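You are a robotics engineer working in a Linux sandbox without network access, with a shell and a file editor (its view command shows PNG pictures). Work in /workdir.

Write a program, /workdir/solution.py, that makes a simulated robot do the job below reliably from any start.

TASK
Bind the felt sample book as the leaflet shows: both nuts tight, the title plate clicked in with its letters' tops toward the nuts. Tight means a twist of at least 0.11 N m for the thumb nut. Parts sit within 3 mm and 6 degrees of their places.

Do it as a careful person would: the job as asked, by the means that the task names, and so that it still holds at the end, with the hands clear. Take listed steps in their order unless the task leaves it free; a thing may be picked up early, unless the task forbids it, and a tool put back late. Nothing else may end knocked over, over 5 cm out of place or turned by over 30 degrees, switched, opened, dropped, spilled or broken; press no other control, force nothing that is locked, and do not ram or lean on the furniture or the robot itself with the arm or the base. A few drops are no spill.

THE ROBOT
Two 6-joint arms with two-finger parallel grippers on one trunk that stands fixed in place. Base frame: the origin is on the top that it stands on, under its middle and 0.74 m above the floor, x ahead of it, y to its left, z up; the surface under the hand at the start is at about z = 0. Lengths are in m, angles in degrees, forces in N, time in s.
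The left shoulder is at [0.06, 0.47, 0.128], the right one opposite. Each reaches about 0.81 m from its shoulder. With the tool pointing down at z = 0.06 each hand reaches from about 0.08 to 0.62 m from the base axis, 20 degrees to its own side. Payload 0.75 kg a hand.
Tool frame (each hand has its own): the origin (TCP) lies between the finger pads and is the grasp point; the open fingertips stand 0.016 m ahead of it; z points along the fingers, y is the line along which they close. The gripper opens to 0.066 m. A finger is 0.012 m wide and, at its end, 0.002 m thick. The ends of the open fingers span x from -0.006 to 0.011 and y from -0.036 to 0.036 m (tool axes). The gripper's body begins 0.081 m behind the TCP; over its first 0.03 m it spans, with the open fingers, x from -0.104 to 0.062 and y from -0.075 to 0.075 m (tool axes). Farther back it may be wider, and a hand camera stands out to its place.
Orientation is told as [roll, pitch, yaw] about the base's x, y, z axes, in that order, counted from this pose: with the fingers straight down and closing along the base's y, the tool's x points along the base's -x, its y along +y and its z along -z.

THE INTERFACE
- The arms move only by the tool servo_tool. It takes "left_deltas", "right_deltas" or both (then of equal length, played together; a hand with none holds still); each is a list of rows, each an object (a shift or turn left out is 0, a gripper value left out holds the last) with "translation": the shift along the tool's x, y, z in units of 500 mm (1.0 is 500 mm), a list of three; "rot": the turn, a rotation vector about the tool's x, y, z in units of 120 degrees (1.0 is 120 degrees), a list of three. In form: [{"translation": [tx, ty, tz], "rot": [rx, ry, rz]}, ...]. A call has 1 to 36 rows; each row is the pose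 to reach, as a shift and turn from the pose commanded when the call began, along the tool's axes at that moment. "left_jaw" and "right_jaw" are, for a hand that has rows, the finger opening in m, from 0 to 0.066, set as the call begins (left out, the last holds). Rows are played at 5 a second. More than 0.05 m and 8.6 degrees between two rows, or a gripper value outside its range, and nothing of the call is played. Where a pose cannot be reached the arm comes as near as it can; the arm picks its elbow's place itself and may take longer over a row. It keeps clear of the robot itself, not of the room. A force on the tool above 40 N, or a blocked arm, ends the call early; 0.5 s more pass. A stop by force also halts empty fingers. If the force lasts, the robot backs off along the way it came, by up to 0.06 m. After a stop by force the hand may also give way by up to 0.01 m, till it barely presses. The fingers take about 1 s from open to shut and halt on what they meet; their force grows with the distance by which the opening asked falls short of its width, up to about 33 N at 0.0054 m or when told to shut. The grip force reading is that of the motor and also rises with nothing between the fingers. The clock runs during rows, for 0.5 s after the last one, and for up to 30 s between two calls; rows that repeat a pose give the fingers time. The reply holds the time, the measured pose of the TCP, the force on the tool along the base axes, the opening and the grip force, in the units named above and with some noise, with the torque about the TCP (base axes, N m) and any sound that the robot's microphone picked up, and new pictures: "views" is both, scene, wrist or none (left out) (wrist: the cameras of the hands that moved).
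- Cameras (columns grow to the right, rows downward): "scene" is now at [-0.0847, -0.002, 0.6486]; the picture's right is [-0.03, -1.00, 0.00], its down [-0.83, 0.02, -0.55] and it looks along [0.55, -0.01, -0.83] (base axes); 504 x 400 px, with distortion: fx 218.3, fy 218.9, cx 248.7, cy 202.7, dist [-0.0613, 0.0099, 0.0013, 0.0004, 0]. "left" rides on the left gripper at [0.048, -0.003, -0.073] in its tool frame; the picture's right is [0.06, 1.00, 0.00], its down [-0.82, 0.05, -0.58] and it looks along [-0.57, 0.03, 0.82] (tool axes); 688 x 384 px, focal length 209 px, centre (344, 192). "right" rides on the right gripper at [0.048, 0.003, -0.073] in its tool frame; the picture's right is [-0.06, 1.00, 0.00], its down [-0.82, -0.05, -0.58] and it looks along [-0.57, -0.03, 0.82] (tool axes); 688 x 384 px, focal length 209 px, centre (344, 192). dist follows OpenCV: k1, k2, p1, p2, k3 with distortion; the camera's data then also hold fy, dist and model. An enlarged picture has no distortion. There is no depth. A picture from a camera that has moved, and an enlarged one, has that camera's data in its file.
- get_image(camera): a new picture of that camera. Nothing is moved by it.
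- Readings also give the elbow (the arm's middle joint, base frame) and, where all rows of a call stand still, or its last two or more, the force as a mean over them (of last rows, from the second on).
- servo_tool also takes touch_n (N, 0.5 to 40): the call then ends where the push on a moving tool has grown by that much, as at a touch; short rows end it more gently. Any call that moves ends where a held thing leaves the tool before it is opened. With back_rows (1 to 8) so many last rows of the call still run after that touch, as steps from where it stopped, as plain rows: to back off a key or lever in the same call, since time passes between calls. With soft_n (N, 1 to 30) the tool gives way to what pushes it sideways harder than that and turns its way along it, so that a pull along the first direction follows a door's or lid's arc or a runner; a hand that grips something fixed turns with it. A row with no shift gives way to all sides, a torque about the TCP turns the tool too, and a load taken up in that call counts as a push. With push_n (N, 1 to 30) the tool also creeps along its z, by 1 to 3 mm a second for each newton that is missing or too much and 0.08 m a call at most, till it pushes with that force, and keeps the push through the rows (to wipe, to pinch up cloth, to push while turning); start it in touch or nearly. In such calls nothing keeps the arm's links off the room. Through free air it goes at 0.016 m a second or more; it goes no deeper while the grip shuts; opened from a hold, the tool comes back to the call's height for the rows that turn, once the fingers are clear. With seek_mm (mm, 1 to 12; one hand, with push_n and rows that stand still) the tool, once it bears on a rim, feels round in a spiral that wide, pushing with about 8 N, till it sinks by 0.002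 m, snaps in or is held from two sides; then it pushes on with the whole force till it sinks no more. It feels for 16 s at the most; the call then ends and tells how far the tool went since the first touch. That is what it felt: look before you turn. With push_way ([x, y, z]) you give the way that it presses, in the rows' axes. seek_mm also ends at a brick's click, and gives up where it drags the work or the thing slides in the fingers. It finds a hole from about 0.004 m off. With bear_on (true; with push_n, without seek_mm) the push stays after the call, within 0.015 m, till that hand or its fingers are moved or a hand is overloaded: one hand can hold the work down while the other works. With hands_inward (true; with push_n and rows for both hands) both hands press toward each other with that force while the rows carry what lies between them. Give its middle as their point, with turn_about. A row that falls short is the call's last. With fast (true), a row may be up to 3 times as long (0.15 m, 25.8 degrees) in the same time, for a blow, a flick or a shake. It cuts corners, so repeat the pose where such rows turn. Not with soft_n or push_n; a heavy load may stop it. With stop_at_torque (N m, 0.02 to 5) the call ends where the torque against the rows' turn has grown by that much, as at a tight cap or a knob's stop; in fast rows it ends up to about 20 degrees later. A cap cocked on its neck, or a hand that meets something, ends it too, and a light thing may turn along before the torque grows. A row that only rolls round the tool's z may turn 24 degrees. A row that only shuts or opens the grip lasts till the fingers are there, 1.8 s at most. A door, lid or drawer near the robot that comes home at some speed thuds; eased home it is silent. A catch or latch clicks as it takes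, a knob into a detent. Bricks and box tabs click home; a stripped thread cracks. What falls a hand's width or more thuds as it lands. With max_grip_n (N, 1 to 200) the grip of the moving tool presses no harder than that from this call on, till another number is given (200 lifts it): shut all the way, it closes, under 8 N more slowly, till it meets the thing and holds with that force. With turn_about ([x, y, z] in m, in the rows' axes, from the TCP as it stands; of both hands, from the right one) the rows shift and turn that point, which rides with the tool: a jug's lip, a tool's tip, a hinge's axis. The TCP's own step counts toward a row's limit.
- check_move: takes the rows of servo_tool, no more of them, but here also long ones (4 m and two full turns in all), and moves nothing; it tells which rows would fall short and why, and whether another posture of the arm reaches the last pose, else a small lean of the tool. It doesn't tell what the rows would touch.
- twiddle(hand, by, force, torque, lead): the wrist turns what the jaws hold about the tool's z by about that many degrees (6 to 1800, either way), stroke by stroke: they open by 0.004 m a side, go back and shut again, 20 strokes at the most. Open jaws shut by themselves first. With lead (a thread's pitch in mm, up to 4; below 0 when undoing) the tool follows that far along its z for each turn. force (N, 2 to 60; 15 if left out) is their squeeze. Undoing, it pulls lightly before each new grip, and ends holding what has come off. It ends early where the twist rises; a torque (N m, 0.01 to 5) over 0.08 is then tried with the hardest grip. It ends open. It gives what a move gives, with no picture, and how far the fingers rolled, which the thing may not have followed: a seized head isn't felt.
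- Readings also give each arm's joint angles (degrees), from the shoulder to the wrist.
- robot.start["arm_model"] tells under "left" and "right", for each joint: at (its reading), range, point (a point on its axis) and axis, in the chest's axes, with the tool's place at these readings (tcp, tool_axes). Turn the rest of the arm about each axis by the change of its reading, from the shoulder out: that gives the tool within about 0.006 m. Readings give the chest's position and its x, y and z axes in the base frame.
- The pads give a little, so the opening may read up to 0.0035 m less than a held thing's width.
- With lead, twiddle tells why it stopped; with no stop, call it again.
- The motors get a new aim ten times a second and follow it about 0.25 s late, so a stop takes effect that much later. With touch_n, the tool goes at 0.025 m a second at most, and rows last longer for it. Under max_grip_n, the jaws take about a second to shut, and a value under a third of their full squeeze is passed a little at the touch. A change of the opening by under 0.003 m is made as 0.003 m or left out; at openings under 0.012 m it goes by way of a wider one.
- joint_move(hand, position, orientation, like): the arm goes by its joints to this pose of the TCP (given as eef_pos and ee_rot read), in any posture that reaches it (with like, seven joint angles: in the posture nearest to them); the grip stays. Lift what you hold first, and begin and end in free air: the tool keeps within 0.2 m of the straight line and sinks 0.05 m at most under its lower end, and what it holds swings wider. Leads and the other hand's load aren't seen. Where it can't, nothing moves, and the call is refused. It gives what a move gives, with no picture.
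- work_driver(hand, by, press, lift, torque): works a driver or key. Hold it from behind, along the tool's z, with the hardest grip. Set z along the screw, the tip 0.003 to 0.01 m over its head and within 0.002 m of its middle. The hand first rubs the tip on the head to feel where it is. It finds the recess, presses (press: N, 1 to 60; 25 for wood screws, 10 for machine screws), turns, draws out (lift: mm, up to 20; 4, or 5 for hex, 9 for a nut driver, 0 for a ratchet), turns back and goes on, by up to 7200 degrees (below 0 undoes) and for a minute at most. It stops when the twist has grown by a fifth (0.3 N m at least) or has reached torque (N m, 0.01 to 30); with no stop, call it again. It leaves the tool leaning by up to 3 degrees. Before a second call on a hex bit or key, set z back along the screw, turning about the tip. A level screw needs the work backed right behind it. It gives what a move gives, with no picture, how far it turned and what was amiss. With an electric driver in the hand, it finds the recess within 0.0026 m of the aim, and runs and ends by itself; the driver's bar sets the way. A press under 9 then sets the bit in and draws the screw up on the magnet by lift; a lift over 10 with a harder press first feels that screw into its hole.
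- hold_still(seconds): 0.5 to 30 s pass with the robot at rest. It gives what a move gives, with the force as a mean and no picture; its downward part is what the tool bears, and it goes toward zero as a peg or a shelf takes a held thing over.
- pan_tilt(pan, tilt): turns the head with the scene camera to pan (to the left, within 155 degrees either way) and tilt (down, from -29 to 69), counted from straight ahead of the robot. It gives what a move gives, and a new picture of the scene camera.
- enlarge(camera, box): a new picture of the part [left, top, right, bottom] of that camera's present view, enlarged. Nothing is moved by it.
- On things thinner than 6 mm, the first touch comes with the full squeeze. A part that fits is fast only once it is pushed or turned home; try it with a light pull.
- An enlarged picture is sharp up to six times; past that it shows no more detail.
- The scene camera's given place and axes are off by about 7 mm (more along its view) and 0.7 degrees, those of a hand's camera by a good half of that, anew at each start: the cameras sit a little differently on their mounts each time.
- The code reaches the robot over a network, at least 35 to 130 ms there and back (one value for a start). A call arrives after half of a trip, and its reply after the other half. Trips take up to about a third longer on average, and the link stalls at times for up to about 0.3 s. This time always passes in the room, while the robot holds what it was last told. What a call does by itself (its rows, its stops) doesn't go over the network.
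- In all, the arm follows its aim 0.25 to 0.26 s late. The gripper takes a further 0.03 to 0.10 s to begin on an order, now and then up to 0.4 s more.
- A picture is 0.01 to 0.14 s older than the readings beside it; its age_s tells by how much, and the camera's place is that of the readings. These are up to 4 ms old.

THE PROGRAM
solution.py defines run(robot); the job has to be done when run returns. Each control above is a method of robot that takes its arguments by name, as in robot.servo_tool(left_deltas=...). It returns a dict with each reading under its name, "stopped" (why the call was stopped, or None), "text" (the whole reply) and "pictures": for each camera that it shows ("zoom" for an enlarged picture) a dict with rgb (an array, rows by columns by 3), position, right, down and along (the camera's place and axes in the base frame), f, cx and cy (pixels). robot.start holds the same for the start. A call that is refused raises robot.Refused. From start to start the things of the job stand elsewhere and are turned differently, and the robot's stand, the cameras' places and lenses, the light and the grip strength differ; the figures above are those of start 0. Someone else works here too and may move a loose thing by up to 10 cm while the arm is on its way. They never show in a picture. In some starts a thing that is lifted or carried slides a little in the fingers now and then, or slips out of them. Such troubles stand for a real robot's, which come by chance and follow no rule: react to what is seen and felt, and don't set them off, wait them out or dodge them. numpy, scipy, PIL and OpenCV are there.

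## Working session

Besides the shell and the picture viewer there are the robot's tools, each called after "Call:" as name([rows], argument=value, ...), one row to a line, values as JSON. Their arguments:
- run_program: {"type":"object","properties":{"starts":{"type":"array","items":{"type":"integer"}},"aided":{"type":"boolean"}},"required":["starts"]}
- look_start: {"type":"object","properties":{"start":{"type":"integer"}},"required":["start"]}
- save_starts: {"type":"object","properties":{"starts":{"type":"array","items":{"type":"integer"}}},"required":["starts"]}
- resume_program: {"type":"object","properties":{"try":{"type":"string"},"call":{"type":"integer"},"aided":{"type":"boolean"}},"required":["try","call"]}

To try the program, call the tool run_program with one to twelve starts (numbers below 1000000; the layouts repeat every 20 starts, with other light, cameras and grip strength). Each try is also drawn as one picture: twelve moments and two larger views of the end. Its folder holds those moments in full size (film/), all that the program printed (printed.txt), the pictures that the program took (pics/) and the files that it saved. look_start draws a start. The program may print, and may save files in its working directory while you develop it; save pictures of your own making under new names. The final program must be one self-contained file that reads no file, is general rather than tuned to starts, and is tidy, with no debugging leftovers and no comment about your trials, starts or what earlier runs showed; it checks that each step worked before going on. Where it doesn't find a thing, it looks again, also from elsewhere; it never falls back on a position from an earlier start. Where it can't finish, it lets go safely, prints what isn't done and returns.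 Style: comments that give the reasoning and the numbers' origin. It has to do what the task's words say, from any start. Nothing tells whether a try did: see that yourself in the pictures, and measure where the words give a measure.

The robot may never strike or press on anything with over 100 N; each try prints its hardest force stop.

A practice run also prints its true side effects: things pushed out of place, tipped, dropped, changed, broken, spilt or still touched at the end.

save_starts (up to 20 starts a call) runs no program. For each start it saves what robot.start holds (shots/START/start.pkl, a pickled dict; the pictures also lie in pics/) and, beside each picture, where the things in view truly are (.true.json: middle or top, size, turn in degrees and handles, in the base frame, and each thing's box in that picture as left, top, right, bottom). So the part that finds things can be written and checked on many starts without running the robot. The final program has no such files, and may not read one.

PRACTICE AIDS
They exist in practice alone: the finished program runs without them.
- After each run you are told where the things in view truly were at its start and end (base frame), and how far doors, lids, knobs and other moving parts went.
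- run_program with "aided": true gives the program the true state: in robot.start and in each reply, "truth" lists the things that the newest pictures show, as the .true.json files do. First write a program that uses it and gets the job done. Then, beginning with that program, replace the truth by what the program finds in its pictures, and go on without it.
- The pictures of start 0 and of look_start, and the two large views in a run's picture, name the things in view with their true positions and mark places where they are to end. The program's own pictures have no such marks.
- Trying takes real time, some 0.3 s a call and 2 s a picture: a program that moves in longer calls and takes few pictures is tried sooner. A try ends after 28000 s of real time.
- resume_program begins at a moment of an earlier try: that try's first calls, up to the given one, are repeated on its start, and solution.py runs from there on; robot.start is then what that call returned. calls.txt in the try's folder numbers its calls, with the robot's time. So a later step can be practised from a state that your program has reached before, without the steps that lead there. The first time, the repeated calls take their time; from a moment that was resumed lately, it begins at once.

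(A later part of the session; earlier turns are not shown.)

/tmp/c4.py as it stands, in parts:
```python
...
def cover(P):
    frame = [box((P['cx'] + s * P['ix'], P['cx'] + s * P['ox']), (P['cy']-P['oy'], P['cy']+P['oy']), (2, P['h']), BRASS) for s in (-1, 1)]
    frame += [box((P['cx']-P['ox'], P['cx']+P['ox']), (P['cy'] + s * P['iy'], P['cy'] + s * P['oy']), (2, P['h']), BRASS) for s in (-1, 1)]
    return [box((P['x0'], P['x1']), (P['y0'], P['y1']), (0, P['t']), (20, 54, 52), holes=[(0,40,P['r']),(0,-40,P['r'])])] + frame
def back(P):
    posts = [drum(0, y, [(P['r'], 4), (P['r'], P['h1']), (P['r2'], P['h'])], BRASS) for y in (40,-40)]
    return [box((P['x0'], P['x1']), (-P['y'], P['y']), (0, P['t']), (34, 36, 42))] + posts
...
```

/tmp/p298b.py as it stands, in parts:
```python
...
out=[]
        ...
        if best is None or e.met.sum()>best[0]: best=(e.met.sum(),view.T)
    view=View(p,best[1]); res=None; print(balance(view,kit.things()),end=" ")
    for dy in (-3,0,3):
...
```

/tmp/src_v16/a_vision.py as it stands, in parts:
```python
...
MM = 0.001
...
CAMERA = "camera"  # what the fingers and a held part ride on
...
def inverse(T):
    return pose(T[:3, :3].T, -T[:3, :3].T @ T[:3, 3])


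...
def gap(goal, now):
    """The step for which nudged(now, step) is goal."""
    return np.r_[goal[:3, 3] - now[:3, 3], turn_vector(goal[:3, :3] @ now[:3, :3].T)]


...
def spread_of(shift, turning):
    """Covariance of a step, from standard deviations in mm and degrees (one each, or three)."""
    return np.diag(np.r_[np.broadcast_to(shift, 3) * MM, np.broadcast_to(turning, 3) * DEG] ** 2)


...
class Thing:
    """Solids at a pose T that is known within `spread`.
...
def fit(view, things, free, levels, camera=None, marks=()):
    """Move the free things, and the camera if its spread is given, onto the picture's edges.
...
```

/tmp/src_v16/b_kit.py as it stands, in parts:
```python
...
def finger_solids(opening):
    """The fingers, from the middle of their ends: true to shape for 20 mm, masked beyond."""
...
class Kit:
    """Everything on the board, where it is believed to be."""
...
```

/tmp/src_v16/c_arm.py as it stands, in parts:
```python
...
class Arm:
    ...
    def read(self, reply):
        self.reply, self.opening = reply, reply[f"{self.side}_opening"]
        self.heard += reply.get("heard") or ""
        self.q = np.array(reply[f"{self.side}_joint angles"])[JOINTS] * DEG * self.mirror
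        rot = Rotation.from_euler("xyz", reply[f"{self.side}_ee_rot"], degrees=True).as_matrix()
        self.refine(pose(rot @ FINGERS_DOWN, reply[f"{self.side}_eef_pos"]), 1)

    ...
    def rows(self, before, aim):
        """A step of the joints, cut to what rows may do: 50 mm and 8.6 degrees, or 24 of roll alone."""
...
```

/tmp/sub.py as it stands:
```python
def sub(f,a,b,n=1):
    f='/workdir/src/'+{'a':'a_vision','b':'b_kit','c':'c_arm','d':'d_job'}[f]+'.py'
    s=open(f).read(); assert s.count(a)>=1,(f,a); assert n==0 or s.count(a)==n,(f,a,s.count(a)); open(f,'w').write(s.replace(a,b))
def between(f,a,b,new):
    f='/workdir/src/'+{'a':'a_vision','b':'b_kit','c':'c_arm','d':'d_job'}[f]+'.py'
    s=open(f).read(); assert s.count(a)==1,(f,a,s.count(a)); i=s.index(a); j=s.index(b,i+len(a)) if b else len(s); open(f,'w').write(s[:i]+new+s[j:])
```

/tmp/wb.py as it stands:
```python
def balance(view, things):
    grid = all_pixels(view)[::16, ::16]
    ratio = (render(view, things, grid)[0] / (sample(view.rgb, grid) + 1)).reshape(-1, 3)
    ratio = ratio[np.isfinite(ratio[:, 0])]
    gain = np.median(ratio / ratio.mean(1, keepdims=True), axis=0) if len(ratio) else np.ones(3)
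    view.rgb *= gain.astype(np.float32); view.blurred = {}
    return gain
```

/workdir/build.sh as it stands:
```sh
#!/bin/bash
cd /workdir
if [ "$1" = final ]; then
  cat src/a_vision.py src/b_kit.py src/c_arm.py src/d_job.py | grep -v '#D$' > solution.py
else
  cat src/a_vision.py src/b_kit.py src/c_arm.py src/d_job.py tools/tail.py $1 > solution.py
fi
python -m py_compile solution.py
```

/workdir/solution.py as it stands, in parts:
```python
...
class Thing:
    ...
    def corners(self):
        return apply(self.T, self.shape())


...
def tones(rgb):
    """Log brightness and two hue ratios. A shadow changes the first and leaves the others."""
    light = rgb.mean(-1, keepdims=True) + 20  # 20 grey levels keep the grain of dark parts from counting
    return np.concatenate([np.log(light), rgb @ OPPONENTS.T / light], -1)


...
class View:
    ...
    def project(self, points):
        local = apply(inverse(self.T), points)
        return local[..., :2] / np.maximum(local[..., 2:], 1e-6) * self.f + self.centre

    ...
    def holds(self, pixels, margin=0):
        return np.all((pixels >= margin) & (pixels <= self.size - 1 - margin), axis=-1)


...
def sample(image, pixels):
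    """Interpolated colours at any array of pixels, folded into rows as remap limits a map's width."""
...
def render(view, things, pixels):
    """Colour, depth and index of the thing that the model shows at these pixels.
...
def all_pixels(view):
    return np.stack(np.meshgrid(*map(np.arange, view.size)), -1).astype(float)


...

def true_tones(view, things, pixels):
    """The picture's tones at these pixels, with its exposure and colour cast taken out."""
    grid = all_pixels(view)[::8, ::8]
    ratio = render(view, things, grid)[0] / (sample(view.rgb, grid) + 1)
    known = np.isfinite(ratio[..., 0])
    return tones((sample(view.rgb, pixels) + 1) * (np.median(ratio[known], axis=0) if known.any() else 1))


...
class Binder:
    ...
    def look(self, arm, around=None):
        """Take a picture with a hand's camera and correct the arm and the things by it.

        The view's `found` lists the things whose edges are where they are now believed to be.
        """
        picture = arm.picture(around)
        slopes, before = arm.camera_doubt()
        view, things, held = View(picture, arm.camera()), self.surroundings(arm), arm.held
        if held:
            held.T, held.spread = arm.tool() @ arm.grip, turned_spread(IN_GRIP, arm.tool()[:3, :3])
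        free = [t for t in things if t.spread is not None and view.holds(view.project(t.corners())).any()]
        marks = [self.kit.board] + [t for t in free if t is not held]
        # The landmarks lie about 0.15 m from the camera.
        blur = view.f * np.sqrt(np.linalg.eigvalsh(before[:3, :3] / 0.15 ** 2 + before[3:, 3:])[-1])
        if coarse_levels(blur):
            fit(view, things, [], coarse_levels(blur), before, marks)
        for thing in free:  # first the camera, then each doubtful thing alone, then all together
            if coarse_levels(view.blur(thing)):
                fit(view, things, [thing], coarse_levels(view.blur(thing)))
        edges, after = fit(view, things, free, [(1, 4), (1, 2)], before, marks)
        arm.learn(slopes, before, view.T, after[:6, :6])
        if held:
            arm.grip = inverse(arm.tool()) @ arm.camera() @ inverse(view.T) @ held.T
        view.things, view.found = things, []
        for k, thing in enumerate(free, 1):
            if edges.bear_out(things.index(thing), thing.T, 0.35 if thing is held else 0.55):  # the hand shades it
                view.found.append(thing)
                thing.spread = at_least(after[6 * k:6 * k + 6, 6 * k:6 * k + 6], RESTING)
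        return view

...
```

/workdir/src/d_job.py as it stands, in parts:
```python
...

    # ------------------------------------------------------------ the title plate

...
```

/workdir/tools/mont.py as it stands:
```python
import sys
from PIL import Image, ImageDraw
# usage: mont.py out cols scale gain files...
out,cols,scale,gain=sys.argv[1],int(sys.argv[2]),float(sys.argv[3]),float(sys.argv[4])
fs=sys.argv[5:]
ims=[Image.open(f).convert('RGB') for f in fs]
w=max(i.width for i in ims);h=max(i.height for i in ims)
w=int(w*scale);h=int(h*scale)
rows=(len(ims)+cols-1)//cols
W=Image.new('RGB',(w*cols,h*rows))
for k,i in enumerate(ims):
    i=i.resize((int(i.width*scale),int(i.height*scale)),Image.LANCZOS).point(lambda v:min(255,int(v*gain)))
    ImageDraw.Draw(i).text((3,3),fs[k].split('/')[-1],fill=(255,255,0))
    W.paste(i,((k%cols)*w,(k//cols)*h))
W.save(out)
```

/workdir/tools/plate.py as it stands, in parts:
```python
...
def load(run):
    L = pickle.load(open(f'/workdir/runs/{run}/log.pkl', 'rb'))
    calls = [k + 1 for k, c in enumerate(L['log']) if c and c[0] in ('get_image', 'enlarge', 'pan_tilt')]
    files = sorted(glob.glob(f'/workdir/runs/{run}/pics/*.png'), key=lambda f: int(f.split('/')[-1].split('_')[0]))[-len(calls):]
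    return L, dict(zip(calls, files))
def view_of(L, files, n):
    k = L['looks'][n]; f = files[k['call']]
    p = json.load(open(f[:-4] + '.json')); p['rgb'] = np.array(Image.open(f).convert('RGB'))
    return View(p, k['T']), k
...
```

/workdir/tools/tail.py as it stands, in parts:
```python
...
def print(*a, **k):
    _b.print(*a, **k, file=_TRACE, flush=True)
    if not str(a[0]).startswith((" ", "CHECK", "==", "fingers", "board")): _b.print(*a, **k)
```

```bash
cd /workdir; cat > /tmp/wbtest.py <<'E'
import sys
exec(open('/workdir/tools/plate.py').read()); exec(open('/tmp/wb.py').read())
for run in sys.argv[1:]:
    L,files=load(run); rows=[]; gains=[]
    N=len(L['looks']); picks=[n for n,k in enumerate(L['looks']) if k['held']][::2]+list(range(N-6,N))
    for n in picks:
        r=[]
        for wb in (0,1):
            view,k=view_of(L,files,n); kit=Kit(k['things']['board'])
            for p in (kit.back,*kit.pages,kit.plate): p.T=k['things'].get(p.name)
            for p,T in zip(kit.nuts,k['nuts']): p.T=T
            things=kit.things()+[Thing('fingers',finger_solids(k['opening']),k['tool'],rides=CAMERA)]
            name=k['held'] or 'title plate'
            part=min((t for t in things if t.name==name),key=lambda t:np.linalg.norm(t.T[:3,3]-k['tool'][:3,3]))
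            part.spread=spread_of(1,1); was=part.T
            if wb: gains.append(balance(view,things))
            marks=[kit.board,kit.back]+[t for t in kit.pages if t is not part]
            e,_=fit(view,things,[part],[(1,4),(1,2)],spread_of(0.7,0.3),marks)
            own=e.index==things.index(part)
            r+=[e.met[~own].mean(),e.met[own].mean() if own.any() else np.nan]; r.append(inverse(kit.back.T)@k['T']@inverse(view.T)@part.T if 0 else (inverse(kit.back.T)@part.T))
        rows.append([r[0],r[3],r[1],r[4],np.linalg.norm(gap(r[2],r[5])[:2])/MM, name=='title plate'])
    a=np.array(rows,float); pl=a[:,5]==1
    print(run,'gain',np.median(gains,0),'sd',np.std(gains,0).max().round(3),'others',a[:,:2].mean(0),'held',np.nanmean(a[~pl,2:4],0),'min',np.nanmin(a[~pl,2:4],0),'plate',np.nanmean(a[pl,2:4],0),'shift',np.percentile(a[~pl,4],[50,90,100]),flush=True)
E
ls runs | grep 078 > /tmp/l078; (OMP_NUM_THREADS=1 timeout 280 python /tmp/wbtest.py $(head -6 /tmp/l078) > /tmp/o1 2>&1 &  OMP_NUM_THREADS=1 timeout 280 python /tmp/wbtest.py $(tail -6 /tmp/l078) > /tmp/o2 2>&1; wait); cat /tmp/o1 /tmp/o2
```

```text
078_start253 gain [1.02 1.   0.99] sd 0.009 others [0.96 0.96] held [0.88 0.87] min [0.58 0.58] plate [0.94 0.93] shift [0.01 0.03 0.06]
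078_start255 gain [0.98 0.98 1.04] sd 0.006 others [0.96 0.97] held [0.89 0.9 ] min [0.61 0.63] plate [0.81 0.82] shift [0.02 0.07 0.21]
078_start256 gain [1.03 0.98 0.99] sd 0.01 others [0.95 0.95] held [0.91 0.91] min [0.75 0.76] plate [0.94 0.9 ] shift [0.02 0.05 0.1 ]
078_start257 gain [1.03 0.99 0.98] sd 0.01 others [0.91 0.91] held [0.89 0.89] min [0.58 0.58] plate [0.84 0.75] shift [0.02 0.06 0.17]
078_start258 gain [0.94 1.   1.06] sd 0.016 others [0.96 0.96] held [0.87 0.89] min [0.61 0.61] plate [0.9  0.94] shift [0.03 0.09 0.1 ]
078_start259 gain [0.93 1.01 1.07] sd 0.004 others [0.95 0.95] held [0.88 0.89] min [0.65 0.65] plate [0.79 0.91] shift [0.03 0.12 0.19]
078_start260 gain [1.05 0.99 0.96] sd 0.023 others [0.96 0.96] held [0.85 0.85] min [0.62 0.61] plate [0.64 0.63] shift [0.02 0.06 0.11]
078_start261 gain [1.03 0.98 0.99] sd 0.03 others [0.91 0.91] held [0.86 0.86] min [0.59 0.58] plate [0.91 0.89] shift [0.02 0.05 0.11]
078_start262 gain [0.96 1.   1.03] sd 0.01 others [0.93 0.93] held [0.9 0.9] min [0.7  0.71] plate [0.82 0.84] shift [0.01 0.05 0.09]
078_start263 gain [1.02 0.99 1.  ] sd 0.006 others [0.95 0.95] held [0.9 0.9] min [0.59 0.59] plate [0.94 0.94] shift [0.01 0.03 0.06]
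078_start264 gain [0.99 1.   1.02] sd 0.02 others [0.95 0.95] held [0.84 0.84] min [0.55 0.55] plate [0.8  0.82] shift [0.02 0.05 0.05]
078_start265 gain [1.08 0.98 0.95] sd 0.014 others [0.96 0.97] held [0.88 0.87] min [0.6  0.66] plate [0.88 0.9 ] shift [0.03 0.07 0.29]
```

```bash
cd /workdir; python - <<'E'
exec(open('/tmp/sub.py').read())
sub('a', '''def true_tones(view, things, pixels):
    """The picture's tones at these pixels, with its exposure and colour cast taken out."""
    grid = all_pixels(view)[::8, ::8]
    ratio = render(view, things, grid)[0] / (sample(view.rgb, grid) + 1)
    known = np.isfinite(ratio[..., 0])
    return tones((sample(view.rgb, pixels) + 1) * (np.median(ratio[known], axis=0) if known.any() else 1))
''', '''def colour_ratios(view, things):
    """The model's colours over the picture's, at the points of a coarse grid where the model has any."""
    grid = all_pixels(view)[::8, ::8]
    ratios = render(view, things, grid)[0] / (sample(view.rgb, grid) + 1)
    known = np.isfinite(ratios[..., 0])
    return ratios[known] if known.any() else np.ones((1, 3))


def balance_white(view, things):
    """Take out the camera's colour cast. Under a blue one, the white plate has the hue of the teal cover."""
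    ratios = colour_ratios(view, things)
    view.rgb *= np.median(ratios / ratios.mean(1, keepdims=True), axis=0)
    view.blurred.clear()


def true_tones(view, things, pixels):
    """The picture's tones at these pixels, with its exposure and colour cast taken out."""
    return tones((sample(view.rgb, pixels) + 1) * np.median(colour_ratios(view, things), axis=0))
''')
sub('d', '''        free = [t for t in things if t.spread is not None and view.holds(view.project(t.corners())).any()]
''', '''        balance_white(view, things)
        free = [t for t in things if t.spread is not None and view.holds(view.project(t.corners())).any()]
''')
E
./build.sh final; awk 'length>120' solution.py; python tools/unused.py; diff /tmp/final_v16.py solution.py
sed -e 's|print(balance(view,kit.things()),end=" ")|balance_white(view,kit.things()); assert view.rgb.dtype==np.float32|' /tmp/p298b.py > /tmp/p298c.py; timeout 100 python /tmp/p298c.py | cut -c1-70; rm -rf /tmp/src_v17; cp -r src /tmp/src_v17; cp solution.py /tmp/final_v17.py
```

```text
def run 1891
local goals {'arm'}
469a470,484
> def colour_ratios(view, things):
>     """The model's colours over the picture's, at the points of a coarse grid where the model has any."""
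>     grid = all_pixels(view)[::8, ::8]
>     ratios = render(view, things, grid)[0] / (sample(view.rgb, grid) + 1)
>     known = np.isfinite(ratios[..., 0])
>     return ratios[known] if known.any() else np.ones((1, 3))
> 
> 
> def balance_white(view, things):
>     """Take out the camera's colour cast. Under a blue one, the white plate has the hue of the teal cover."""
>     ratios = colour_ratios(view, things)
>     view.rgb *= np.median(ratios / ratios.mean(1, keepdims=True), axis=0)
>     view.blurred.clear()
> 
> 
472,475c487
<     grid = all_pixels(view)[::8, ::8]
<     ratio = render(view, things, grid)[0] / (sample(view.rgb, grid) + 1)
<     known = np.isfinite(ratio[..., 0])
<     return tones((sample(view.rgb, pixels) + 1) * (np.median(ratio[known], axis=0) if known.any() else 1))
---
>     return tones((sample(view.rgb, pixels) + 1) * np.median(colour_ratios(view, things), axis=0))
1193a1206
>         balance_white(view, things)
1390 359 ends 22 22 sides 27 59 True presence 0.85 [ 0.04  0.02  2.16 
1352 381 ends 8 8 sides 35 60 True presence 0.83 [-0.07  0.09  0.64 -2
1315 398 ends 8 8 sides 37 59 True presence 0.83 [-0.1  -0.41  0.75 -1
1260 348 ends 22 22 sides 25 58 True presence 0.83 [0.15 0.25 2.72 0.3
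1217 390 ends 23 23 sides 39 59 True presence 0.84 [0.25 0.47 3.39 0.2
1187 353 ends 20 22 sides 23 58 True presence 0.85 [ 0.51 -0.99  2.32 
1383 354 ends 23 23 sides 55 64 True presence 0.86 [-1.81 -0.25 21.47 
1340 359 ends 23 24 sides 53 63 True presence 0.86 [-1.53 -0.84 20.97 
1285 366 ends 20 20 sides 38 65 True presence 0.86 [ 0.08 -1.   19.74 
1143 368 ends 22 23 sides 57 66 True presence 0.86 [-0.06 -0.26 20.67 
1311 354 ends 22 22 sides 54 65 True presence 0.85 [-1.11 -0.67 21.03 
```

Call:
run_program(starts=[298,301,302,303,304,305,306,307,308,309,311,350])

```text
start 298: the program ran to its end; ended at 1067 s after 853 calls; force stops 0; side effects: none; picture: runs/084_start298/film.png
truly, at the start (base frame, m): green sample leaf middle [0.275, 0.214, 0.022], turned -90.0 degrees; spacer strip middle [0.275, 0.375, 0.022], turned -90.0 degrees; blue sample leaf middle [0.455, -0.136, 0.022], turned -90.0 degrees; spacer strip middle [0.365, 0.375, 0.022], turned -90.0 degrees; red sample leaf middle [0.455, 0.214, 0.022], turned -90.0 degrees; spacer strip middle [0.455, 0.375, 0.022], turned -90.0 degrees; yellow sample leaf middle [0.275, -0.136, 0.022], turned -90.0 degrees; spacer strip middle [0.275, -0.295, 0.022], turned -90.0 degrees; pink sample leaf middle [0.365, 0.214, 0.022], turned -90.0 degrees; spacer strip middle [0.365, -0.295, 0.022], turned -90.0 degrees; front cover middle [0.365, -0.131, 0.023], turned -90.0 degrees; thumb nut middle [0.383, 0.104, 0.019], turned 139.0 degrees; thumb nut middle [0.421, 0.053, 0.019], turned 126.0 degrees; title plate middle [0.465, 0.04, 0.023], turned -90.0 degrees; back cover middle [0.305, 0.04, 0.033], turned -90.0 degrees; sample book kit board middle [0.365, 0.04, 0.01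], turned -90.0 degrees
truly, at the end (base frame, m): green sample leaf middle [0.304, 0.037, 0.019], turned -90.0 degrees; blue sample leaf middle [0.304, 0.038, 0.024], turned -90.0 degrees; red sample leaf middle [0.306, 0.037, 0.029], turned -90.0 degrees; yellow sample leaf middle [0.305, 0.038, 0.034], turned -90.0 degrees; pink sample leaf middle [0.304, 0.038, 0.039], turned -90.0 degrees; front cover middle [0.305, 0.043, 0.044], turned -90.0 degrees; thumb nut middle [0.323, -0.001, 0.051], turned 90.0 degrees; thumb nut middle [0.323, 0.079, 0.051], turned 91.0 degrees; title plate middle [0.296, 0.043, 0.048], turned -90.0 degrees; back cover middle [0.305, 0.039, 0.033], turned -90.0 degrees; sample book kit board middle [0.365, 0.04, 0.01], turned -90.0 degrees
title plate: it does not click
The book is bound.

start 301: the program ran to its end; ended at 1140 s after 930 calls; force stops 0; side effects: none; picture: runs/084_start301/film.png
truly, at the start (base frame, m): green sample leaf middle [0.275, 0.164, 0.022], turned -90.0 degrees; spacer strip middle [0.275, 0.325, 0.022], turned -90.0 degrees; blue sample leaf middle [0.455, -0.186, 0.022], turned -90.0 degrees; spacer strip middle [0.365, 0.325, 0.022], turned -90.0 degrees; red sample leaf middle [0.455, 0.164, 0.022], turned -90.0 degrees; spacer strip middle [0.455, 0.325, 0.022], turned -90.0 degrees; yellow sample leaf middle [0.275, -0.186, 0.022], turned -90.0 degrees; spacer strip middle [0.275, -0.345, 0.022], turned -90.0 degrees; pink sample leaf middle [0.365, 0.164, 0.022], turned -90.0 degrees; spacer strip middle [0.365, -0.345, 0.022], turned -90.0 degrees; front cover middle [0.365, -0.181, 0.023], turned -90.0 degrees; thumb nut middle [0.47, 0.05, 0.019],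 turned 125.0 degrees; thumb nut middle [0.456, -0.071, 0.019], turned 67.0 degrees; title plate middle [0.465, -0.01, 0.023], turned -90.0 degrees; back cover middle [0.305, -0.01, 0.033], turned -90.0 degrees; sample book kit board middle [0.365, -0.01, 0.01], turned -90.0 degrees
truly, at the end (base frame, m): green sample leaf middle [0.306, -0.013, 0.019], turned -91.0 degrees; blue sample leaf middle [0.305, -0.013, 0.024], turned -90.0 degrees; red sample leaf middle [0.306, -0.013, 0.029], turned -90.0 degrees; yellow sample leaf middle [0.306, -0.012, 0.034], turned -90.0 degrees; pink sample leaf middle [0.305, -0.013, 0.039], turned -91.0 degrees; front cover middle [0.305, -0.007, 0.044], turned -91.0 degrees; thumb nut middle [0.323, 0.029, 0.051], turned 53.0 degrees; thumb nut middle [0.323, -0.051, 0.051], turned 33.0 degrees; title plate middle [0.296, -0.007, 0.048], turned -91.0 degrees; back cover middle [0.305, -0.011, 0.033], turned -91.0 degrees; sample book kit board middle [0.365, -0.011, 0.01], turned -90.0 degrees
thumb nut: the fingers missed it
The book is bound.

start 302: the program ran to its end; ended at 1046 s after 842 calls; force stops 0; side effects: none; picture: runs/084_start302/film.png
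truly, at the start (base frame, m): green sample leaf middle [0.275, 0.164, 0.022], turned -90.0 degrees; spacer strip middle [0.275, 0.325, 0.022], turned -90.0 degrees; blue sample leaf middle [0.455, -0.186, 0.022], turned -90.0 degrees; spacer strip middle [0.365, 0.325, 0.022], turned -90.0 degrees; red sample leaf middle [0.455, 0.164, 0.022], turned -90.0 degrees; spacer strip middle [0.455, 0.325, 0.022], turned -90.0 degrees; yellow sample leaf middle [0.275, -0.186, 0.022], turned -90.0 degrees; spacer strip middle [0.275, -0.345, 0.022], turned -90.0 degrees; pink sample leaf middle [0.365, 0.164, 0.022], turned -90.0 degrees; spacer strip middle [0.365, -0.345, 0.022], turned -90.0 degrees; front cover middle [0.365, -0.181, 0.023], turned -90.0 degrees; thumb nut middle [0.388, -0.089, 0.019], turned 163.0 degrees; thumb nut middle [0.395, -0.013, 0.019], turned 69.0 degrees; title plate middle [0.465, -0.01, 0.023], turned -90.0 degrees; back cover middle [0.305, -0.01, 0.033], turned -90.0 degrees; sample book kit board middle [0.365, -0.01, 0.01], turned -90.0 degrees
truly, at the end (base frame, m): green sample leaf middle [0.304, -0.012, 0.019], turned -90.0 degrees; blue sample leaf middle [0.304, -0.012, 0.024], turned -90.0 degrees; red sample leaf middle [0.305, -0.012, 0.029], turned -90.0 degrees; yellow sample leaf middle [0.304, -0.011, 0.034], turned -90.0 degrees; pink sample leaf middle [0.304, -0.011, 0.039], turned -90.0 degrees; front cover middle [0.304, -0.007, 0.044], turned -90.0 degrees; thumb nut middle [0.322, 0.029, 0.051], turned 18.0 degrees; thumb nut middle [0.322, -0.051, 0.051], turned 46.0 degrees; title plate middle [0.295, -0.007, 0.048], turned -90.0 degrees; back cover middle [0.304, -0.011, 0.033], turned -90.0 degrees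; sample book kit board middle [0.365, -0.01, 0.01], turned -90.0 degrees
thumb nut: the book has left its nest
The book is bound.

start 303: the program ran to its end; ended at 975 s after 791 calls; force stops 0; side effects: none; picture: runs/084_start303/film.png
truly, at the start (base frame, m): green sample leaf middle [0.275, 0.164, 0.022], turned -90.0 degrees; spacer strip middle [0.275, 0.325, 0.022], turned -90.0 degrees; blue sample leaf middle [0.455, -0.186, 0.022], turned -90.0 degrees; spacer strip middle [0.365, 0.325, 0.022], turned -90.0 degrees; red sample leaf middle [0.455, 0.164, 0.022], turned -90.0 degrees; spacer strip middle [0.455, 0.325, 0.022], turned -90.0 degrees; yellow sample leaf middle [0.275, -0.186, 0.022], turned -90.0 degrees; spacer strip middle [0.275, -0.345, 0.022], turned -90.0 degrees; pink sample leaf middle [0.365, 0.164, 0.022], turned -90.0 degrees; spacer strip middle [0.365, -0.345, 0.022], turned -90.0 degrees; front cover middle [0.365, -0.181, 0.023], turned -90.0 degrees; thumb nut middle [0.49, 0.051, 0.019], turned 110.0 degrees; thumb nut middle [0.377, -0.03, 0.019], turned -80.0 degrees; title plate middle [0.465, -0.01, 0.023], turned -90.0 degrees; back cover middle [0.305, -0.01, 0.033], turned -90.0 degrees; sample book kit board middle [0.365, -0.01, 0.01], turned -90.0 degrees
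truly, at the end (base frame, m): green sample leaf middle [0.304, -0.012, 0.019], turned -90.0 degrees; blue sample leaf middle [0.304, -0.013, 0.024], turned -90.0 degrees; red sample leaf middle [0.304, -0.013, 0.029], turned -90.0 degrees; yellow sample leaf middle [0.304, -0.012, 0.034], turned -90.0 degrees; pink sample leaf middle [0.305, -0.012, 0.039], turned -90.0 degrees; spacer strip middle [0.323, -0.011, 0.04], turned -90.0 degrees; front cover middle [0.305, -0.007, 0.044], turned -90.0 degrees; thumb nut middle [0.323, 0.029, 0.051], turned 68.0 degrees; thumb nut middle [0.323, -0.051, 0.051], turned -101.0 degrees; title plate middle [0.296, -0.007, 0.048], turned -90.0 degrees; back cover middle [0.305, -0.011, 0.033], turned -90.0 degrees; sample book kit board middle [0.365, -0.01, 0.01], turned -90.0 degrees
The book is bound.

start 304: the program ran to its end; ended at 859 s after 689 calls; force stops 0; side effects: none; picture: runs/084_start304/film.png
truly, at the start (base frame, m): green sample leaf middle [0.275, 0.214, 0.022], turned -90.0 degrees; spacer strip middle [0.275, 0.375, 0.022], turned -90.0 degrees; blue sample leaf middle [0.455, -0.136, 0.022], turned -90.0 degrees; spacer strip middle [0.365, 0.375, 0.022], turned -90.0 degrees; red sample leaf middle [0.455, 0.214, 0.022], turned -90.0 degrees; spacer strip middle [0.455, 0.375, 0.022], turned -90.0 degrees; yellow sample leaf middle [0.275, -0.136, 0.022], turned -90.0 degrees; spacer strip middle [0.275, -0.295, 0.022], turned -90.0 degrees; pink sample leaf middle [0.365, 0.214, 0.022], turned -90.0 degrees; spacer strip middle [0.365, -0.295, 0.022], turned -90.0 degrees; front cover middle [0.365, -0.131, 0.023], turned -90.0 degrees; thumb nut middle [0.503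, 0.069, 0.019], turned 41.0 degrees; thumb nut middle [0.361, 0.05, 0.019], turned 50.0 degrees; title plate middle [0.465, 0.04, 0.023], turned -90.0 degrees; back cover middle [0.305, 0.04, 0.033], turned -90.0 degrees; sample book kit board middle [0.365, 0.04, 0.01], turned -90.0 degrees
truly, at the end (base frame, m): green sample leaf middle [0.305, 0.038, 0.019], turned -91.0 degrees; spacer strip middle [0.324, 0.04, 0.02], turned -91.0 degrees; blue sample leaf middle [0.305, 0.039, 0.024], turned -91.0 degrees; spacer strip middle [0.324, 0.039, 0.025], turned -91.0 degrees; red sample leaf middle [0.306, 0.038, 0.029], turned -91.0 degrees; spacer strip middle [0.324, 0.039, 0.03], turned -91.0 degrees; yellow sample leaf middle [0.306, 0.039, 0.034], turned -91.0 degrees; spacer strip middle [0.324, 0.04, 0.035], turned -91.0 degrees; pink sample leaf middle [0.305, 0.039, 0.039], turned -91.0 degrees; spacer strip middle [0.323, 0.039, 0.04], turned -90.0 degrees; front cover middle [0.306, 0.043, 0.044], turned -91.0 degrees; thumb nut middle [0.323, -0.001, 0.051], turned -27.0 degrees; thumb nut middle [0.324, 0.079, 0.051], turned -22.0 degrees; title plate middle [0.297, 0.043, 0.048], turned -90.0 degrees; back cover middle [0.305, 0.04, 0.033], turned -91.0 degrees; sample book kit board middle [0.365, 0.04, 0.01], turned -90.0 degrees
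The book is bound.

start 305: the program ran to its end; ended at 1201 s after 934 calls; force stops 0; side effects: none; picture: runs/084_start305/film.png
truly, at the start (base frame, m): green sample leaf middle [0.275, 0.164, 0.022], turned -90.0 degrees; spacer strip middle [0.275, 0.325, 0.022], turned -90.0 degrees; blue sample leaf middle [0.455, -0.186, 0.022], turned -90.0 degrees; spacer strip middle [0.365, 0.325, 0.022], turned -90.0 degrees; red sample leaf middle [0.455, 0.164, 0.022], turned -90.0 degrees; spacer strip middle [0.455, 0.325, 0.022], turned -90.0 degrees; yellow sample leaf middle [0.275, -0.186, 0.022], turned -90.0 degrees; spacer strip middle [0.275, -0.345, 0.022], turned -90.0 degrees; pink sample leaf middle [0.365, 0.164, 0.022], turned -90.0 degrees; spacer strip middle [0.365, -0.345, 0.022], turned -90.0 degrees; front cover middle [0.365, -0.181, 0.023], turned -90.0 degrees; thumb nut middle [0.383, 0.006, 0.019], turned 89.0 degrees; thumb nut middle [0.465, -0.081, 0.019], turned 46.0 degrees; title plate middle [0.465, -0.01, 0.023], turned -90.0 degrees; back cover middle [0.305, -0.01, 0.033], turned -90.0 degrees; sample book kit board middle [0.365, -0.01, 0.01], turned -90.0 degrees
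truly, at the end (base frame, m): green sample leaf middle [0.306, -0.015, 0.019], turned -90.0 degrees; blue sample leaf middle [0.305, -0.015, 0.024], turned -90.0 degrees; red sample leaf middle [0.306, -0.015, 0.029], turned -90.0 degrees; yellow sample leaf middle [0.306, -0.014, 0.034], turned -90.0 degrees; pink sample leaf middle [0.306, -0.014, 0.039], turned -90.0 degrees; front cover middle [0.305, -0.009, 0.044], turned -90.0 degrees; thumb nut middle [0.323, 0.027, 0.051], turned -64.0 degrees; thumb nut middle [0.323, -0.053, 0.051], turned 34.0 degrees; title plate middle [0.296, -0.009, 0.048], turned -91.0 degrees; back cover middle [0.305, -0.013, 0.033], turned -90.0 degrees; sample book kit board middle [0.366, -0.012, 0.01], turned -90.0 degrees
spacer 2: it catches on the posts
front cover: stopped in row 5 (right hand): the held thing left the tool; the commanded pose is now the measured one
The book is bound.

start 306: the program ran to its end; ended at 1366 s after 1041 calls; force stops 0; side effects: none; picture: runs/084_start306/film.png
truly, at the start (base frame, m): green sample leaf middle [0.275, 0.114, 0.022], turned -90.0 degrees; spacer strip middle [0.275, 0.275, 0.022], turned -90.0 degrees; blue sample leaf middle [0.455, -0.236, 0.022], turned -90.0 degrees; spacer strip middle [0.365, 0.275, 0.022], turned -90.0 degrees; red sample leaf middle [0.455, 0.114, 0.022], turned -90.0 degrees; spacer strip middle [0.455, 0.275, 0.022], turned -90.0 degrees; yellow sample leaf middle [0.275, -0.236, 0.022], turned -90.0 degrees; spacer strip middle [0.275, -0.395, 0.022], turned -90.0 degrees; pink sample leaf middle [0.365, 0.114, 0.022], turned -90.0 degrees; spacer strip middle [0.365, -0.395, 0.022], turned -90.0 degrees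; front cover middle [0.365, -0.231, 0.023], turned -90.0 degrees; thumb nut middle [0.423, -0.029, 0.019], turned -172.0 degrees; thumb nut middle [0.387, -0.145, 0.019], turned 150.0 degrees; title plate middle [0.465, -0.06, 0.023], turned -90.0 degrees; back cover middle [0.305, -0.06, 0.033], turned -90.0 degrees; sample book kit board middle [0.365, -0.06, 0.01], turned -90.0 degrees
truly, at the end (base frame, m): green sample leaf middle [0.304, -0.061, 0.019], turned -91.0 degrees; spacer strip middle [0.322, -0.059, 0.02], turned -91.0 degrees; blue sample leaf middle [0.303, -0.061, 0.024], turned -90.0 degrees; red sample leaf middle [0.305, -0.061, 0.029], turned -90.0 degrees; spacer strip middle [0.322, -0.06, 0.03], turned -90.0 degrees; yellow sample leaf middle [0.305, -0.062, 0.034], turned -90.0 degrees; spacer strip middle [0.323, -0.061, 0.035], turned -90.0 degrees; pink sample leaf middle [0.303, -0.062, 0.039], turned -90.0 degrees; spacer strip middle [0.323, -0.061, 0.04], turned -90.0 degrees; front cover middle [0.304, -0.056, 0.044], turned -90.0 degrees; thumb nut middle [0.322, -0.02, 0.051], turned -175.0 degrees; thumb nut middle [0.322, -0.1, 0.051], turned 126.0 degrees; title plate middle [0.295, -0.056, 0.048], turned -91.0 degrees; back cover middle [0.304, -0.06, 0.033], turned -90.0 degrees; sample book kit board middle [0.365, -0.059, 0.01], turned -90.0 degrees
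spacer 2: it catches on the posts
yellow leaf: stopped in row 5 (right hand): the held thing left the tool; the commanded pose is now the measured one
pink leaf: stopped in row 11 (left hand): the held thing left the tool; the commanded pose is now the measured one
The book is bound.

start 307: the program ran to its end; ended at 1004 s after 762 calls; force stops 0; side effects: none; picture: runs/084_start307/film.png
truly, at the start (base frame, m): green sample leaf middle [0.275, 0.164, 0.022], turned -90.0 degrees; spacer strip middle [0.275, 0.325, 0.022], turned -90.0 degrees; blue sample leaf middle [0.455, -0.186, 0.022], turned -90.0 degrees; spacer strip middle [0.365, 0.325, 0.022], turned -90.0 degrees; red sample leaf middle [0.455, 0.164, 0.022], turned -90.0 degrees; spacer strip middle [0.455, 0.325, 0.022], turned -90.0 degrees; yellow sample leaf middle [0.275, -0.186, 0.022], turned -90.0 degrees; spacer strip middle [0.275, -0.345, 0.022], turned -90.0 degrees; pink sample leaf middle [0.365, 0.164, 0.022], turned -90.0 degrees; spacer strip middle [0.365, -0.345, 0.022], turned -90.0 degrees; front cover middle [0.365, -0.181, 0.023], turned -90.0 degrees; thumb nut middle [0.449, 0.06, 0.019], turned -132.0 degrees; thumb nut middle [0.4, 0.072, 0.019], turned -149.0 degrees; title plate middle [0.465, -0.01, 0.023], turned -90.0 degrees; back cover middle [0.305, -0.01, 0.033], turned -90.0 degrees; sample book kit board middle [0.365, -0.01, 0.01], turned -90.0 degrees
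truly, at the end (base frame, m): green sample leaf middle [0.304, -0.011, 0.019], turned -90.0 degrees; spacer strip middle [0.323, -0.01, 0.02], turned -90.0 degrees; blue sample leaf middle [0.305, -0.011, 0.024], turned -90.0 degrees; spacer strip middle [0.323, -0.01, 0.025], turned -90.0 degrees; red sample leaf middle [0.304, -0.012, 0.029], turned -90.0 degrees; spacer strip middle [0.322, -0.011, 0.03], turned -90.0 degrees; yellow sample leaf middle [0.304, -0.011, 0.034], turned -90.0 degrees; spacer strip middle [0.322, -0.01, 0.035], turned -90.0 degrees; pink sample leaf middle [0.304, -0.011, 0.039], turned -90.0 degrees; spacer strip middle [0.322, -0.01, 0.04], turned -90.0 degrees; front cover middle [0.304, -0.006, 0.044], turned -90.0 degrees; thumb nut middle [0.323, 0.029, 0.051], turned -174.0 degrees; thumb nut middle [0.322, -0.05, 0.051], turned 125.0 degrees; title plate middle [0.295, -0.006, 0.048], turned -89.0 degrees; back cover middle [0.305, -0.01, 0.033], turned -90.0 degrees; sample book kit board middle [0.365, -0.01, 0.01], turned -90.0 degrees
red leaf: stopped in row 9 (left hand): the held thing left the tool; the commanded pose is now the measured one
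The book is bound.

start 308: the program ran to its end; ended at 979 s after 776 calls; force stops 0; side effects: none; picture: runs/084_start308/film.png
truly, at the start (base frame, m): green sample leaf middle [0.275, 0.164, 0.022], turned -90.0 degrees; spacer strip middle [0.275, 0.325, 0.022], turned -90.0 degrees; blue sample leaf middle [0.455, -0.186, 0.022], turned -90.0 degrees; spacer strip middle [0.365, 0.325, 0.022], turned -90.0 degrees; red sample leaf middle [0.455, 0.164, 0.022], turned -90.0 degrees; spacer strip middle [0.455, 0.325, 0.022], turned -90.0 degrees; yellow sample leaf middle [0.275, -0.186, 0.022], turned -90.0 degrees; spacer strip middle [0.275, -0.345, 0.022], turned -90.0 degrees; pink sample leaf middle [0.365, 0.164, 0.022], turned -90.0 degrees; spacer strip middle [0.365, -0.345, 0.022], turned -90.0 degrees; front cover middle [0.365, -0.181, 0.023], turned -90.0 degrees; thumb nut middle [0.485, 0.068, 0.019], turned 78.0 degrees; thumb nut middle [0.43, -0.072, 0.019], turned -56.0 degrees; title plate middle [0.465, -0.01, 0.023], turned -90.0 degrees; back cover middle [0.305, -0.01, 0.033], turned -90.0 degrees; sample book kit board middle [0.365, -0.01, 0.01], turned -90.0 degrees
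truly, at the end (base frame, m): green sample leaf middle [0.305, -0.013, 0.019], turned -90.0 degrees; blue sample leaf middle [0.304, -0.013, 0.024], turned -90.0 degrees; red sample leaf middle [0.305, -0.012, 0.029], turned -90.0 degrees; yellow sample leaf middle [0.304, -0.012, 0.034], turned -90.0 degrees; pink sample leaf middle [0.304, -0.012, 0.039], turned -90.0 degrees; front cover middle [0.305, -0.007, 0.044], turned -90.0 degrees; thumb nut middle [0.322, 0.029, 0.051], turned 21.0 degrees; thumb nut middle [0.322, -0.051, 0.051], turned -89.0 degrees; title plate middle [0.296, -0.007, 0.048], turned -91.0 degrees; back cover middle [0.304, -0.011, 0.033], turned -90.0 degrees; sample book kit board middle [0.365, -0.01, 0.01], turned -90.0 degrees
The book is bound.

start 309: the program ran to its end; ended at 989 s after 765 calls; force stops 0; side effects: none; picture: runs/084_start309/film.png
truly, at the start (base frame, m): green sample leaf middle [0.275, 0.164, 0.022], turned -90.0 degrees; spacer strip middle [0.275, 0.325, 0.022], turned -90.0 degrees; blue sample leaf middle [0.455, -0.186, 0.022], turned -90.0 degrees; spacer strip middle [0.365, 0.325, 0.022], turned -90.0 degrees; red sample leaf middle [0.455, 0.164, 0.022], turned -90.0 degrees; spacer strip middle [0.455, 0.325, 0.022], turned -90.0 degrees; yellow sample leaf middle [0.275, -0.186, 0.022], turned -90.0 degrees; spacer strip middle [0.275, -0.345, 0.022], turned -90.0 degrees; pink sample leaf middle [0.365, 0.164, 0.022], turned -90.0 degrees; spacer strip middle [0.365, -0.345, 0.022], turned -90.0 degrees; front cover middle [0.365, -0.181, 0.023], turned -90.0 degrees; thumb nut middle [0.5, -0.034, 0.019], turned 167.0 degrees; thumb nut middle [0.432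, -0.089, 0.019], turned -44.0 degrees; title plate middle [0.465, -0.01, 0.023], turned -90.0 degrees; back cover middle [0.305, -0.01, 0.033], turned -90.0 degrees; sample book kit board middle [0.365, -0.01, 0.01], turned -90.0 degrees
truly, at the end (base frame, m): green sample leaf middle [0.303, -0.01, 0.019], turned -90.0 degrees; blue sample leaf middle [0.304, -0.01, 0.024], turned -90.0 degrees; red sample leaf middle [0.303, -0.01, 0.029], turned -90.0 degrees; yellow sample leaf middle [0.304, -0.01, 0.034], turned -90.0 degrees; pink sample leaf middle [0.304, -0.01, 0.039], turned -90.0 degrees; front cover middle [0.304, -0.006, 0.044], turned -90.0 degrees; thumb nut middle [0.322, 0.031, 0.051], turned -176.0 degrees; thumb nut middle [0.322, -0.049, 0.051], turned -59.0 degrees; title plate middle [0.295, -0.006, 0.048], turned -90.0 degrees; back cover middle [0.304, -0.009, 0.033], turned -90.0 degrees; sample book kit board middle [0.365, -0.01, 0.01], turned -90.0 degrees
The book is bound.

start 311: the program ran to its end; ended at 1203 s after 927 calls; force stops 0; side effects: none; picture: runs/084_start311/film.png
truly, at the start (base frame, m): green sample leaf middle [0.275, 0.214, 0.022], turned -90.0 degrees; spacer strip middle [0.275, 0.375, 0.022], turned -90.0 degrees; blue sample leaf middle [0.455, -0.136, 0.022], turned -90.0 degrees; spacer strip middle [0.365, 0.375, 0.022], turned -90.0 degrees; red sample leaf middle [0.455, 0.214, 0.022], turned -90.0 degrees; spacer strip middle [0.455, 0.375, 0.022], turned -90.0 degrees; yellow sample leaf middle [0.275, -0.136, 0.022], turned -90.0 degrees; spacer strip middle [0.275, -0.295, 0.022], turned -90.0 degrees; pink sample leaf middle [0.365, 0.214, 0.022],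 turned -90.0 degrees; spacer strip middle [0.365, -0.295, 0.022], turned -90.0 degrees; front cover middle [0.365, -0.131, 0.023], turned -90.0 degrees; thumb nut middle [0.386, -0.031, 0.019], turned 52.0 degrees; thumb nut middle [0.475, -0.044, 0.019], turned -7.0 degrees; title plate middle [0.465, 0.04, 0.023], turned -90.0 degrees; back cover middle [0.305, 0.04, 0.033], turned -90.0 degrees; sample book kit board middle [0.365, 0.04, 0.01], turned -90.0 degrees
truly, at the end (base frame, m): green sample leaf middle [0.306, 0.038, 0.019], turned -90.0 degrees; spacer strip middle [0.324, 0.039, 0.02], turned -90.0 degrees; blue sample leaf middle [0.306, 0.038, 0.024], turned -90.0 degrees; spacer strip middle [0.324, 0.039, 0.025], turned -90.0 degrees; red sample leaf middle [0.306, 0.038, 0.029], turned -90.0 degrees; spacer strip middle [0.324, 0.039, 0.03], turned -90.0 degrees; yellow sample leaf middle [0.305, 0.039, 0.034], turned -90.0 degrees; spacer strip middle [0.324, 0.039, 0.035], turned -90.0 degrees; pink sample leaf middle [0.306, 0.038, 0.039], turned -91.0 degrees; spacer strip middle [0.324, 0.039, 0.04], turned -90.0 degrees; front cover middle [0.306, 0.043, 0.044], turned -90.0 degrees; thumb nut middle [0.323, 0.0, 0.051], turned 36.0 degrees; thumb nut middle [0.324, 0.08, 0.051], turned -41.0 degrees; title plate middle [0.297, 0.043, 0.048], turned -90.0 degrees; back cover middle [0.305, 0.04, 0.033], turned -90.0 degrees; sample book kit board middle [0.365, 0.04, 0.01], turned -90.0 degrees
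title plate: it is not where it was
The book is bound.

start 350: the program ran to its end; ended at 1217 s after 950 calls; force stops 0; side effects: none; picture: runs/084_start350/film.png
truly, at the start (base frame, m): green sample leaf middle [0.275, 0.214, 0.022], turned -90.0 degrees; spacer strip middle [0.275, 0.375, 0.022], turned -90.0 degrees; blue sample leaf middle [0.455, -0.136, 0.022], turned -90.0 degrees; spacer strip middle [0.365, 0.375, 0.022], turned -90.0 degrees; red sample leaf middle [0.455, 0.214, 0.022], turned -90.0 degrees; spacer strip middle [0.455, 0.375, 0.022], turned -90.0 degrees; yellow sample leaf middle [0.275, -0.136, 0.022], turned -90.0 degrees; spacer strip middle [0.275, -0.295, 0.022], turned -90.0 degrees; pink sample leaf middle [0.365, 0.214, 0.022], turned -90.0 degrees; spacer strip middle [0.365, -0.295, 0.022], turned -90.0 degrees; front cover middle [0.365, -0.131, 0.023], turned -90.0 degrees; thumb nut middle [0.524, -0.004, 0.011], turned 2.0 degrees; thumb nut middle [0.397, 0.106, 0.019], turned 5.0 degrees; title plate middle [0.465, 0.04, 0.023], turned -90.0 degrees; back cover middle [0.305, 0.04, 0.033], turned -90.0 degrees; sample book kit board middle [0.365, 0.04, 0.01], turned -90.0 degrees
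truly, at the end (base frame, m): green sample leaf middle [0.305, 0.036, 0.019], turned -90.0 degrees; spacer strip middle [0.324, 0.038, 0.02], turned -90.0 degrees; blue sample leaf middle [0.306, 0.036, 0.024], turned -90.0 degrees; spacer strip middle [0.323, 0.038, 0.025], turned -90.0 degrees; red sample leaf middle [0.305, 0.036, 0.029], turned -90.0 degrees; spacer strip middle [0.324, 0.038, 0.03], turned -90.0 degrees; yellow sample leaf middle [0.305, 0.036, 0.034], turned -90.0 degrees; spacer strip middle [0.324, 0.039, 0.035], turned -90.0 degrees; pink sample leaf middle [0.306, 0.036, 0.039], turned -90.0 degrees; spacer strip middle [0.324, 0.038, 0.04], turned -90.0 degrees; front cover middle [0.306, 0.042, 0.044], turned -90.0 degrees; thumb nut middle [0.323, 0.079, 0.051], turned 57.0 degrees; thumb nut middle [0.323, -0.001, 0.051], turned -28.0 degrees; title plate middle [0.297, 0.042, 0.048], turned -90.0 degrees; back cover middle [0.305, 0.039, 0.033], turned -90.0 degrees; sample book kit board middle [0.365, 0.039, 0.01], turned -90.0 degrees
thumb nut: it lay tipped and has been turned
thumb nut: it lay tipped and has been turned
thumb nut: it lay tipped and has been turned
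thumb nut: it lay tipped and has been turned
The book is bound.
```

```bash
cd /workdir; fs=""; for d in runs/084_*; do f=$(ls $d/pics/*.png | sort -V | tail -1); cp $f /tmp/last_${d##*_}.png; fs="$fs /tmp/last_${d##*_}.png"; done; python tools/mont.py /tmp/end084.png 3 0.75 1.4 $fs; cmp solution.py runs/084_start350/solution.py && cmp solution.py /tmp/final_v17.py && echo same; grep -c "#D\|open(\|pickle\|truth" solution.py; cat runs/084_*/printed.txt | grep -c "left the tool"; grep -n "#" solution.py | grep -i "start [0-9]\|run [0-9]\|trial\|earlier" 
```

```text
same
1
4
```

View /tmp/end084.png

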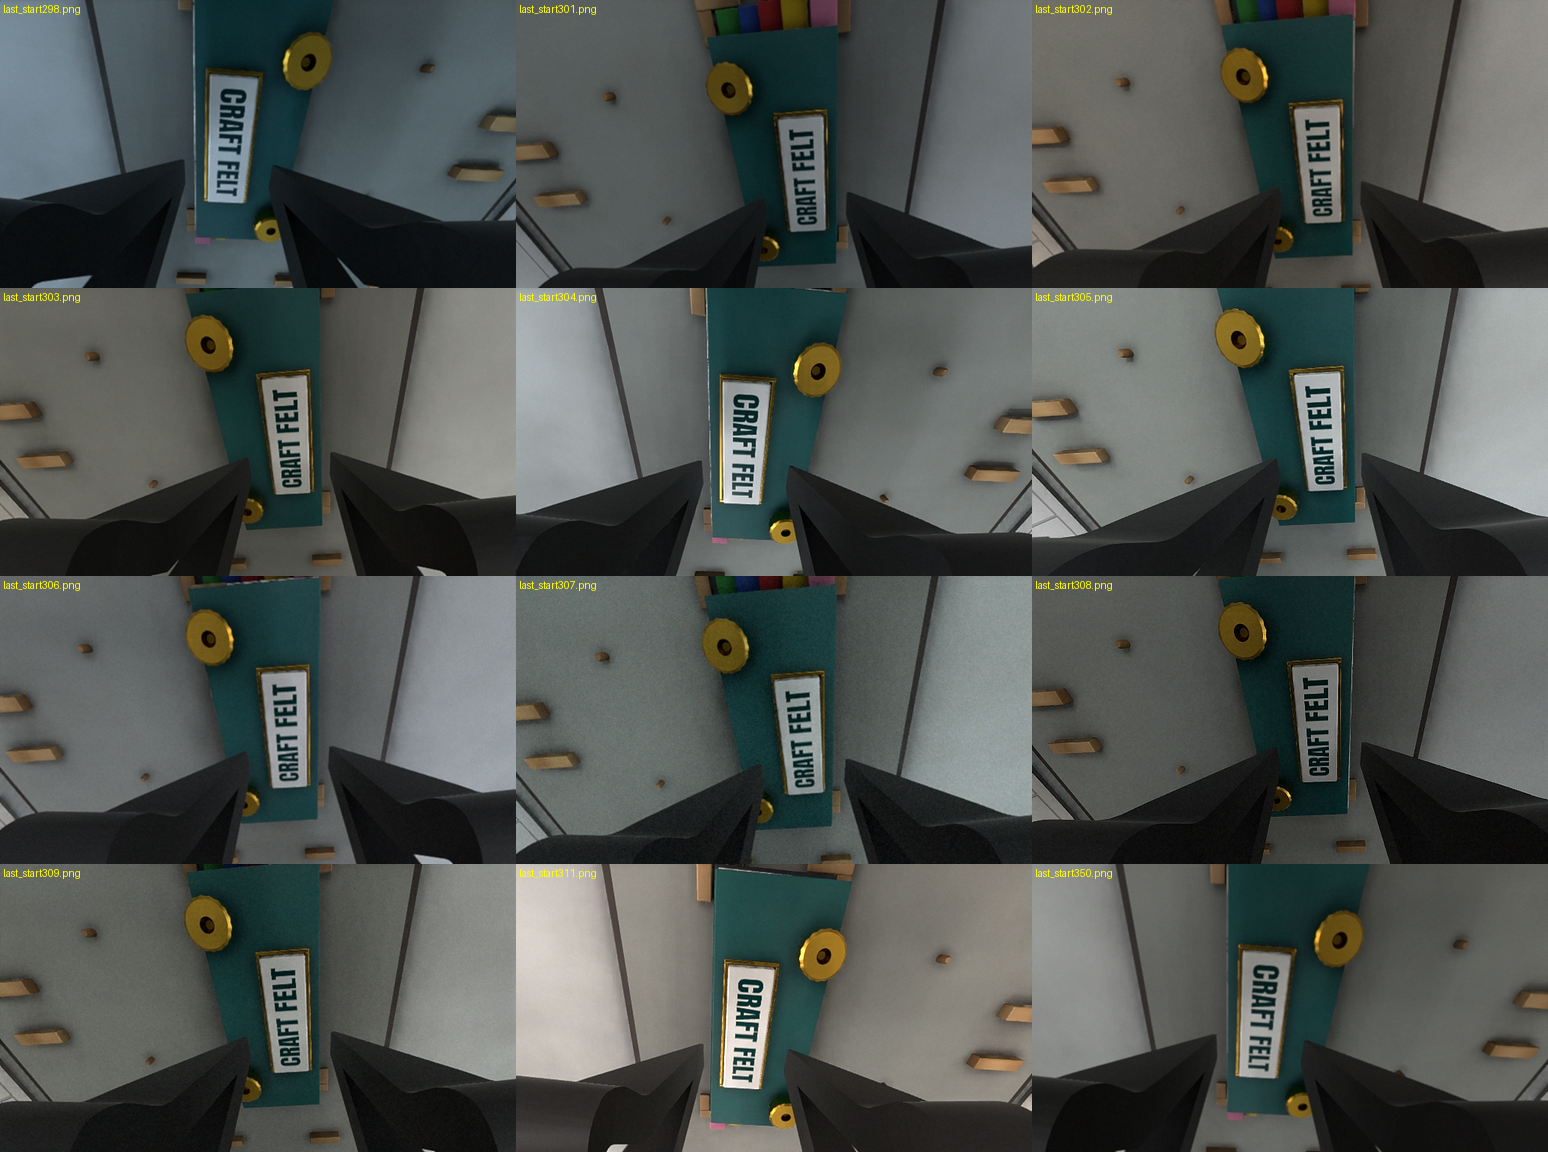

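```bash
cd /workdir; grep -n "#D\|open(\|pickle\|truth" solution.py; sed -n '/^class Setback/,/^# ---------------------------------------------------------------- the job/p' solution.py | grep -n "print("
```

```text
824:# What lies between an arm's readings and the truth, as standard deviations: the arm's
```

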